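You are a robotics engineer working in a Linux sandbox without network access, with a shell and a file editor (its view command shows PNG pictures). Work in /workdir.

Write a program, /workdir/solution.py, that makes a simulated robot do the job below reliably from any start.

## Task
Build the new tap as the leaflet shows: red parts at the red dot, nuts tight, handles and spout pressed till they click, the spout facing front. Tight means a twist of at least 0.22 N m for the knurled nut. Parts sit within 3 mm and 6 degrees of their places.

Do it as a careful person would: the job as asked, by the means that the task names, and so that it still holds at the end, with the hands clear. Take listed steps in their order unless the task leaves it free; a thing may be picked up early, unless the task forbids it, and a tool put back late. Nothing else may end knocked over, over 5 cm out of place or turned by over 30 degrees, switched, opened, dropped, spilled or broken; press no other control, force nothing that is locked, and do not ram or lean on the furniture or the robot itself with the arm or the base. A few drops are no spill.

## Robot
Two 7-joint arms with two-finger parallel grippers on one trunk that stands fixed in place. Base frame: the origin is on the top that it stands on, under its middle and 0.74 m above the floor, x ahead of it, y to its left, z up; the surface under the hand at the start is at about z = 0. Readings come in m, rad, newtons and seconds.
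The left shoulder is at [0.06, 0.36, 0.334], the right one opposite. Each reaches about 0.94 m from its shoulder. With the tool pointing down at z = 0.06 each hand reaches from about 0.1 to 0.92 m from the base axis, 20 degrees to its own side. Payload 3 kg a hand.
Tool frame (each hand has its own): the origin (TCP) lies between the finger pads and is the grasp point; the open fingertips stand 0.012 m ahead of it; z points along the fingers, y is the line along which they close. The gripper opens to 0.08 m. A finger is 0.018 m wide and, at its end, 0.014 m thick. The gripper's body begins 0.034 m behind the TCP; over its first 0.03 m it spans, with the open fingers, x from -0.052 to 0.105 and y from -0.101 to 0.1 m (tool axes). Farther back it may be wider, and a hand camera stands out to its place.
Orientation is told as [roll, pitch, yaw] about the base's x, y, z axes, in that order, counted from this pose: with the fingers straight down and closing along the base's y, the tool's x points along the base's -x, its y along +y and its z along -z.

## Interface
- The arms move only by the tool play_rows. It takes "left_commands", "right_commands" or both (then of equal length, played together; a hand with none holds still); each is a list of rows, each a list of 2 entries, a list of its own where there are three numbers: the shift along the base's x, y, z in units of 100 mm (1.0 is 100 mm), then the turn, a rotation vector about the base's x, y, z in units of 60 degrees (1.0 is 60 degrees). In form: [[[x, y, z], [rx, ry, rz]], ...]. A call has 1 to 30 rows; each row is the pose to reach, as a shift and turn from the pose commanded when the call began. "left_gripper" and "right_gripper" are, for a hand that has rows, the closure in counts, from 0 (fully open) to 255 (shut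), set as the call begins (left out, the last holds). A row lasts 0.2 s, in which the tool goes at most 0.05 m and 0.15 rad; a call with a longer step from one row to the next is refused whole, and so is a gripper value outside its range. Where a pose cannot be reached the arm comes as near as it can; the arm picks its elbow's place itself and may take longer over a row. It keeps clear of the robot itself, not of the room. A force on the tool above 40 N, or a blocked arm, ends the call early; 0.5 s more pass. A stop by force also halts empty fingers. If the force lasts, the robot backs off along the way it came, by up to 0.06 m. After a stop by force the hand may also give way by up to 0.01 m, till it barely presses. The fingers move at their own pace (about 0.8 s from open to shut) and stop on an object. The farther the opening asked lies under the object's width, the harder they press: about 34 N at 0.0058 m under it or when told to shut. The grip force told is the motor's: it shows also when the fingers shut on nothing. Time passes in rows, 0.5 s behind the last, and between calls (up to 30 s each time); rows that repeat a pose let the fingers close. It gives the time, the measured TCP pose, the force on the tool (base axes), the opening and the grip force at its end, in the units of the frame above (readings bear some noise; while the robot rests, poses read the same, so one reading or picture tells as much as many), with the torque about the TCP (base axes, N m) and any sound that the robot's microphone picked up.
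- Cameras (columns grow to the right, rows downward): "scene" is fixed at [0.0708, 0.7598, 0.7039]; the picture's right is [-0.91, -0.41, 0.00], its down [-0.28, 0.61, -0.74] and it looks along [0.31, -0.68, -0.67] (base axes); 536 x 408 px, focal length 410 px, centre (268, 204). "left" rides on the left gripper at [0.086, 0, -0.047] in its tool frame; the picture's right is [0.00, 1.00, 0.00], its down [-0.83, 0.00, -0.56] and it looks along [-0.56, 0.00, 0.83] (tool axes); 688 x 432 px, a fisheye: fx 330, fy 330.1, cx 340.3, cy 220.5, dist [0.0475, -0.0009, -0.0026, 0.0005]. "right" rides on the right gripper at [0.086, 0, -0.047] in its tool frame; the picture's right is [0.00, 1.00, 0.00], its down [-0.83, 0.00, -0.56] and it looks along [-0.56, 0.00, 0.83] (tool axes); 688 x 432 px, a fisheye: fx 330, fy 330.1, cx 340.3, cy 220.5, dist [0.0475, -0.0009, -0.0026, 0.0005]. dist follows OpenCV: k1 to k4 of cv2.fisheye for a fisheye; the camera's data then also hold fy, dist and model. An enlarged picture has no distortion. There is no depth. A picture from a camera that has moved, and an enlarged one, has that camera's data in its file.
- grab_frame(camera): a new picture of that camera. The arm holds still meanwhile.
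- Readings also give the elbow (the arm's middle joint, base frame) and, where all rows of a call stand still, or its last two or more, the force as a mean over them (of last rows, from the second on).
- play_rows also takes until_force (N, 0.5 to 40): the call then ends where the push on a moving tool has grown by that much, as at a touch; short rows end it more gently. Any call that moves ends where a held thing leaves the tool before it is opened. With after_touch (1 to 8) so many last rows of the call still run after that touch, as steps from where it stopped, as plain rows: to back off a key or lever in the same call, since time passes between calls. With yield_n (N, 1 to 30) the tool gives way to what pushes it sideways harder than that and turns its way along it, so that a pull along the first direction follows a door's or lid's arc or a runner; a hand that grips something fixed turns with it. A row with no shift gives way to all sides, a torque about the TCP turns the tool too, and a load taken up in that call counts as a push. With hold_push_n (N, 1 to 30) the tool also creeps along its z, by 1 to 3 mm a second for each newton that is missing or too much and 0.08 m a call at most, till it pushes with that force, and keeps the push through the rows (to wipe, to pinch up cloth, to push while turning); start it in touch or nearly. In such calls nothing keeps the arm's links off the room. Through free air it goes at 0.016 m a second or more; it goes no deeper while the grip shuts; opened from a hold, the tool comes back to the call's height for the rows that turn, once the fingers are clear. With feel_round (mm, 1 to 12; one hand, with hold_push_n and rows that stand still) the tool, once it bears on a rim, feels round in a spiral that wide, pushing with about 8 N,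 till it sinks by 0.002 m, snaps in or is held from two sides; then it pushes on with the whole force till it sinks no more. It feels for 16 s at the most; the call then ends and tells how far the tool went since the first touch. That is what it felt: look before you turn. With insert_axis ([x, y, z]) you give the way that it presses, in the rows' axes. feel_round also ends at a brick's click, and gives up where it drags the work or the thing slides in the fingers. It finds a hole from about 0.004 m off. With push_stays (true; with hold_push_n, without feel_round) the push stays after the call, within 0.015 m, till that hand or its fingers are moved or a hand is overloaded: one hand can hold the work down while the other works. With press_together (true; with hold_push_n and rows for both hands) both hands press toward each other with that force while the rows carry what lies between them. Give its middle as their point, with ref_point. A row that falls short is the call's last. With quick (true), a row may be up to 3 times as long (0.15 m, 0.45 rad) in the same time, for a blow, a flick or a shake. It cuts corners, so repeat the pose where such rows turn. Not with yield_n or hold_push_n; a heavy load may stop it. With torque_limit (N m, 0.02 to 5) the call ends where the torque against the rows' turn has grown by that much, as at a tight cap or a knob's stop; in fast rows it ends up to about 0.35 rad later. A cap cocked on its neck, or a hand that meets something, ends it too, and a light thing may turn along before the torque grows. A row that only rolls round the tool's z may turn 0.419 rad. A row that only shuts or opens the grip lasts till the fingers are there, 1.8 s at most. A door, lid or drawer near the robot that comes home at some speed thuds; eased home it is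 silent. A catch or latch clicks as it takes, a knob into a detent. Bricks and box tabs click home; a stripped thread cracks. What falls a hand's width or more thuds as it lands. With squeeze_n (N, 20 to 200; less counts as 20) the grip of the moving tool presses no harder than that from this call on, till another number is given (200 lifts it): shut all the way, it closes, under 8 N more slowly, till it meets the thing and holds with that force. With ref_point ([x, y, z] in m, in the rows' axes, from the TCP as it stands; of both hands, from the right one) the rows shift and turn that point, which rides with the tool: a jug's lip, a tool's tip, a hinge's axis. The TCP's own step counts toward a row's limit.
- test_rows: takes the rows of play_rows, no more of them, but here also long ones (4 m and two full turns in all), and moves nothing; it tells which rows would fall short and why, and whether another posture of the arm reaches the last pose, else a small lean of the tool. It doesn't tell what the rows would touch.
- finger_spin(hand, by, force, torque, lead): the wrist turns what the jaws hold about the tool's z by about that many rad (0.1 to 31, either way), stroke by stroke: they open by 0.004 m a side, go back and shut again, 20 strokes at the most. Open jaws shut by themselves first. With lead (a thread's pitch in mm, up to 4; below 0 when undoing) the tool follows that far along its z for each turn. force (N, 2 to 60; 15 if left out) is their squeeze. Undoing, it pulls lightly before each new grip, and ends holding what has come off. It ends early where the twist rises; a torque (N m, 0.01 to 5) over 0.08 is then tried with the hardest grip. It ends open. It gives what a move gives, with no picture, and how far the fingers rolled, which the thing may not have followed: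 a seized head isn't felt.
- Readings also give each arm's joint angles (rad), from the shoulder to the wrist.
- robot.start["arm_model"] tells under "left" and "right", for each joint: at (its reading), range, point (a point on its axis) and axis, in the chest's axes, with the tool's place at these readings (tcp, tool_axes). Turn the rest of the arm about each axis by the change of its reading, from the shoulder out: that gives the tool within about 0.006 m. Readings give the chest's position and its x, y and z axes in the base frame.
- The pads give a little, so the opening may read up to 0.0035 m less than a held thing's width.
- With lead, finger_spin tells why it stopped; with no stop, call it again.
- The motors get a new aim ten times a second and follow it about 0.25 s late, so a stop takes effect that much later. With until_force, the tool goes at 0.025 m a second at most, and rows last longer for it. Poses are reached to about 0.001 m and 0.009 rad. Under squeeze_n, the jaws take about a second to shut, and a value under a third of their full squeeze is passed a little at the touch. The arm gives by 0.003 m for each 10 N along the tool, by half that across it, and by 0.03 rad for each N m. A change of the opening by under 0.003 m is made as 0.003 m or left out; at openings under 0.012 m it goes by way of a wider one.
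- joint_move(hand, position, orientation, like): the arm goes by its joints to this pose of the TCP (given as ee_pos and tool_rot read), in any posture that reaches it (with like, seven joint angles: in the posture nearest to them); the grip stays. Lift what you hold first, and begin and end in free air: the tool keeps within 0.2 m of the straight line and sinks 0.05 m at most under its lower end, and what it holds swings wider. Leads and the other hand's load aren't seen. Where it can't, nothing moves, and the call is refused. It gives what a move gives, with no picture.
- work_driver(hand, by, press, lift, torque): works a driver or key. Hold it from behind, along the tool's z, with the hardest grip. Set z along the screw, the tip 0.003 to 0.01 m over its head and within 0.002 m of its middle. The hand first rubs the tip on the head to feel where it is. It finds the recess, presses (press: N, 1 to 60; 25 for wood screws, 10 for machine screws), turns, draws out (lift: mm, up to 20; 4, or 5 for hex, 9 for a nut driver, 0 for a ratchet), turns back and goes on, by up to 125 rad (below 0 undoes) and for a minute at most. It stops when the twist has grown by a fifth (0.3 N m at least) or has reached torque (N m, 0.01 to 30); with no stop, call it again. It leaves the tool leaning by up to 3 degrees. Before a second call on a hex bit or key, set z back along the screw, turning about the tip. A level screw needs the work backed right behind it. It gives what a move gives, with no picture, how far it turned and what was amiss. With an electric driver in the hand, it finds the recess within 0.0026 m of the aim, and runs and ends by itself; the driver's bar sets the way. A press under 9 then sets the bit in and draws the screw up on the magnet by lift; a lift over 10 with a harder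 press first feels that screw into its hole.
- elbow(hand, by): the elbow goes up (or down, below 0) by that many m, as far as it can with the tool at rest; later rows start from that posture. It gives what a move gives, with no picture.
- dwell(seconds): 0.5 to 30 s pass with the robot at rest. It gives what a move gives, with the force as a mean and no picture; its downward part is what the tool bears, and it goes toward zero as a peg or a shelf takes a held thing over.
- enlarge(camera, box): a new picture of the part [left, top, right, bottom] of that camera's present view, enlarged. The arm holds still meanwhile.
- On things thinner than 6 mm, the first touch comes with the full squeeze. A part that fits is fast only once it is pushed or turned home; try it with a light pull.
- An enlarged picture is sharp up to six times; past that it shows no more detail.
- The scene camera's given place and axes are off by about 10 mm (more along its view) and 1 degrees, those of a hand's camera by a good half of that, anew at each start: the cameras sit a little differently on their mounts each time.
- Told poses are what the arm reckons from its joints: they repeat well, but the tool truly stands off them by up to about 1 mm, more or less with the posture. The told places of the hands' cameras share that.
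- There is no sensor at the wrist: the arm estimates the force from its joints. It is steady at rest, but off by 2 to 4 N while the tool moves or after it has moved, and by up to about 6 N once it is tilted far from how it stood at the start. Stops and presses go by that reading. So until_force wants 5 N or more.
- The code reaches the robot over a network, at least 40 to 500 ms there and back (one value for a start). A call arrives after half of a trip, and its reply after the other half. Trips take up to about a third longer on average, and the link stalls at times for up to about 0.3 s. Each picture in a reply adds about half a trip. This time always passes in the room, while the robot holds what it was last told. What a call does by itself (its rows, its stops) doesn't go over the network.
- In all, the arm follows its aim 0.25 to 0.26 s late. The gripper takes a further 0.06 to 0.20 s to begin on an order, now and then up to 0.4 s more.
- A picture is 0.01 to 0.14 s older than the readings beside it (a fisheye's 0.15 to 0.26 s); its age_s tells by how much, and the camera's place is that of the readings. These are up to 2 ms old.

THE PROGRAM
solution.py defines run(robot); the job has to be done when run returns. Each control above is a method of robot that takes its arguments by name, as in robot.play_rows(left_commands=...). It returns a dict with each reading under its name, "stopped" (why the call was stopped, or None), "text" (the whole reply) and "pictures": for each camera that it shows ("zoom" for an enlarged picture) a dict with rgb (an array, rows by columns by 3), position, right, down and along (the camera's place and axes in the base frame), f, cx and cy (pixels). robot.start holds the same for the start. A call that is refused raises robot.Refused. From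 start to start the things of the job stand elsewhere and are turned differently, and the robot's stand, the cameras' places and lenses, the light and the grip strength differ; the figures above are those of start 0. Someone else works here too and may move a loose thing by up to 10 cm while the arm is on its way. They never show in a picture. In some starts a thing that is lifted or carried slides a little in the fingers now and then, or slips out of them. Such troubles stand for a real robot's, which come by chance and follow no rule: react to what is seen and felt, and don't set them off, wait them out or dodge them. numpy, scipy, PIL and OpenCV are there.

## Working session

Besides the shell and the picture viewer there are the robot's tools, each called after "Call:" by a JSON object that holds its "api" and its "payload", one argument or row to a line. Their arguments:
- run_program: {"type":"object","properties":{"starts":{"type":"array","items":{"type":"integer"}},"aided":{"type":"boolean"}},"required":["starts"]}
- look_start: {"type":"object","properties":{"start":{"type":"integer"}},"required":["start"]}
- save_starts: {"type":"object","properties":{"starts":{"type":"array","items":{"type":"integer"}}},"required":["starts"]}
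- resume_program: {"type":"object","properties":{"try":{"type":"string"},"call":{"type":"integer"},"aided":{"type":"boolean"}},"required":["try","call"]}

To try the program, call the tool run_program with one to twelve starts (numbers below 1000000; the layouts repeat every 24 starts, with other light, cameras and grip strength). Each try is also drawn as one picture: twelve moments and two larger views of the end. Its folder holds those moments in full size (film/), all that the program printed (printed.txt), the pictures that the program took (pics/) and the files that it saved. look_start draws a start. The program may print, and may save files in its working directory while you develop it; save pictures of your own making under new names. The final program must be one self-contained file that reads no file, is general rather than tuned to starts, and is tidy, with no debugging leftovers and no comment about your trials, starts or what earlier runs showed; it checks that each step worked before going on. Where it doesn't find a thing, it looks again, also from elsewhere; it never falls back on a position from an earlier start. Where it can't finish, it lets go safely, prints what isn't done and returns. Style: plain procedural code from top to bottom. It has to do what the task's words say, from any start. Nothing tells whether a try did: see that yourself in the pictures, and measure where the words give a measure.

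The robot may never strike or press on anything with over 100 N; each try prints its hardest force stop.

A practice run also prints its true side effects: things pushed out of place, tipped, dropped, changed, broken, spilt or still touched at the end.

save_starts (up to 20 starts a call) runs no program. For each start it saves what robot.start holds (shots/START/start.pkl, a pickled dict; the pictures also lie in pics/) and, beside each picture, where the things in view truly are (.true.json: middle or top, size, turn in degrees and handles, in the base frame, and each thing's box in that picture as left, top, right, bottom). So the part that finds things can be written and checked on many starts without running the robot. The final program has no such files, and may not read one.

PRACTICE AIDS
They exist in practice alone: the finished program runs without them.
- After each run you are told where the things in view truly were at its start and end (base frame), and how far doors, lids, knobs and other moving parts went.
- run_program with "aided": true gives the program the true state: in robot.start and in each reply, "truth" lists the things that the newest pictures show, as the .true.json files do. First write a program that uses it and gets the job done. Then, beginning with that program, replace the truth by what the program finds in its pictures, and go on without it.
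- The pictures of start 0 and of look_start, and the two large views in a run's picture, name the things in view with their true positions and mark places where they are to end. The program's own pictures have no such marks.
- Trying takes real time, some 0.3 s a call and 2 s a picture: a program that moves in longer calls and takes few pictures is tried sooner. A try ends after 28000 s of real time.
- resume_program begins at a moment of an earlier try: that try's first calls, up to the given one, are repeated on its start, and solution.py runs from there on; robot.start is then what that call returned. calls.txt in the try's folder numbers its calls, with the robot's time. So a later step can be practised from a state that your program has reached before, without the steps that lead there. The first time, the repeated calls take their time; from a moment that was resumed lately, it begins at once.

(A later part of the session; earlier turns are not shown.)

View /workdir/runs/040_start91/film.png

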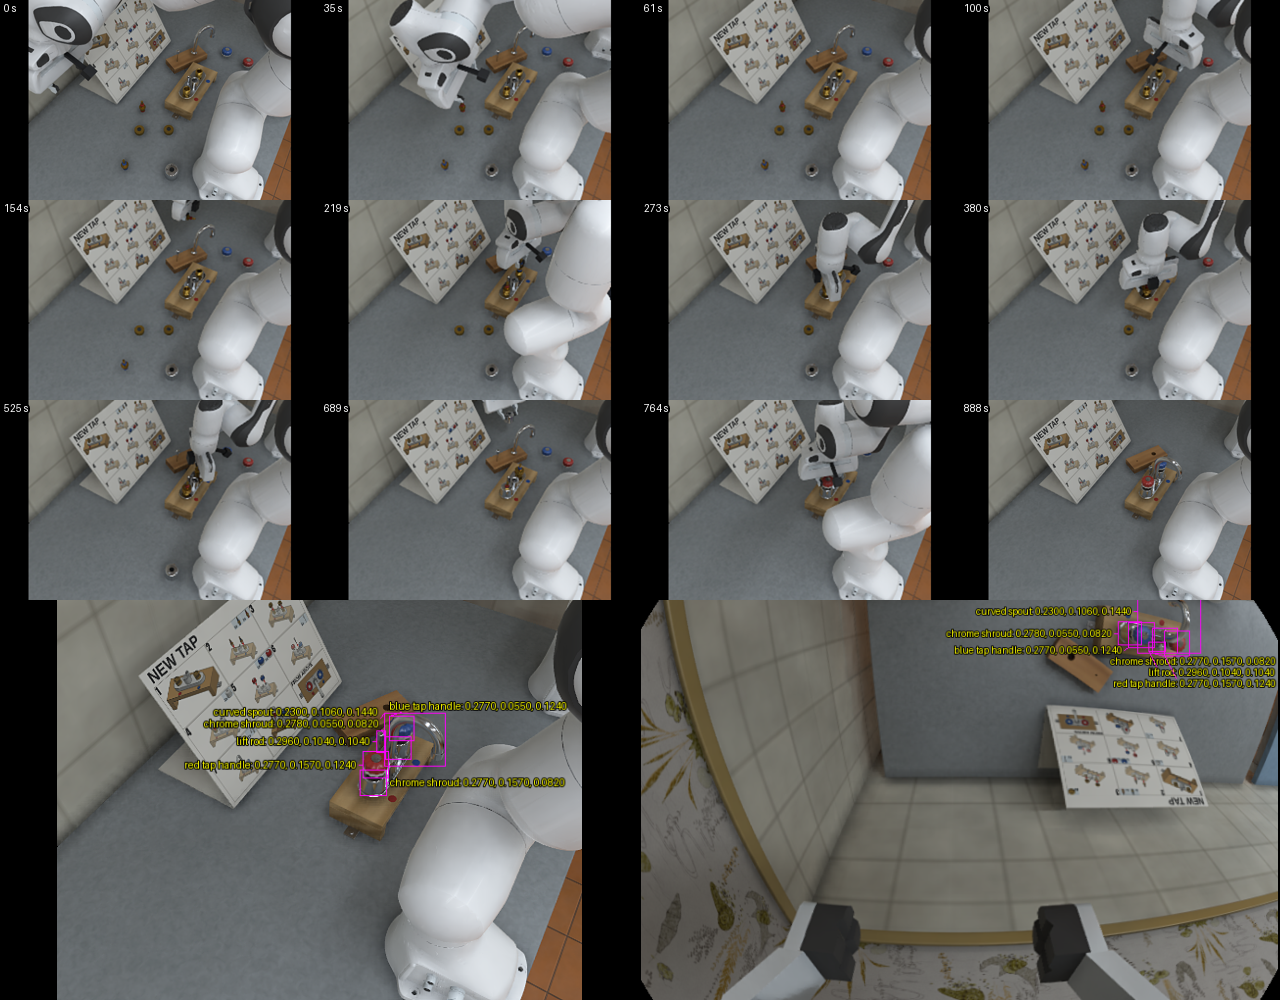

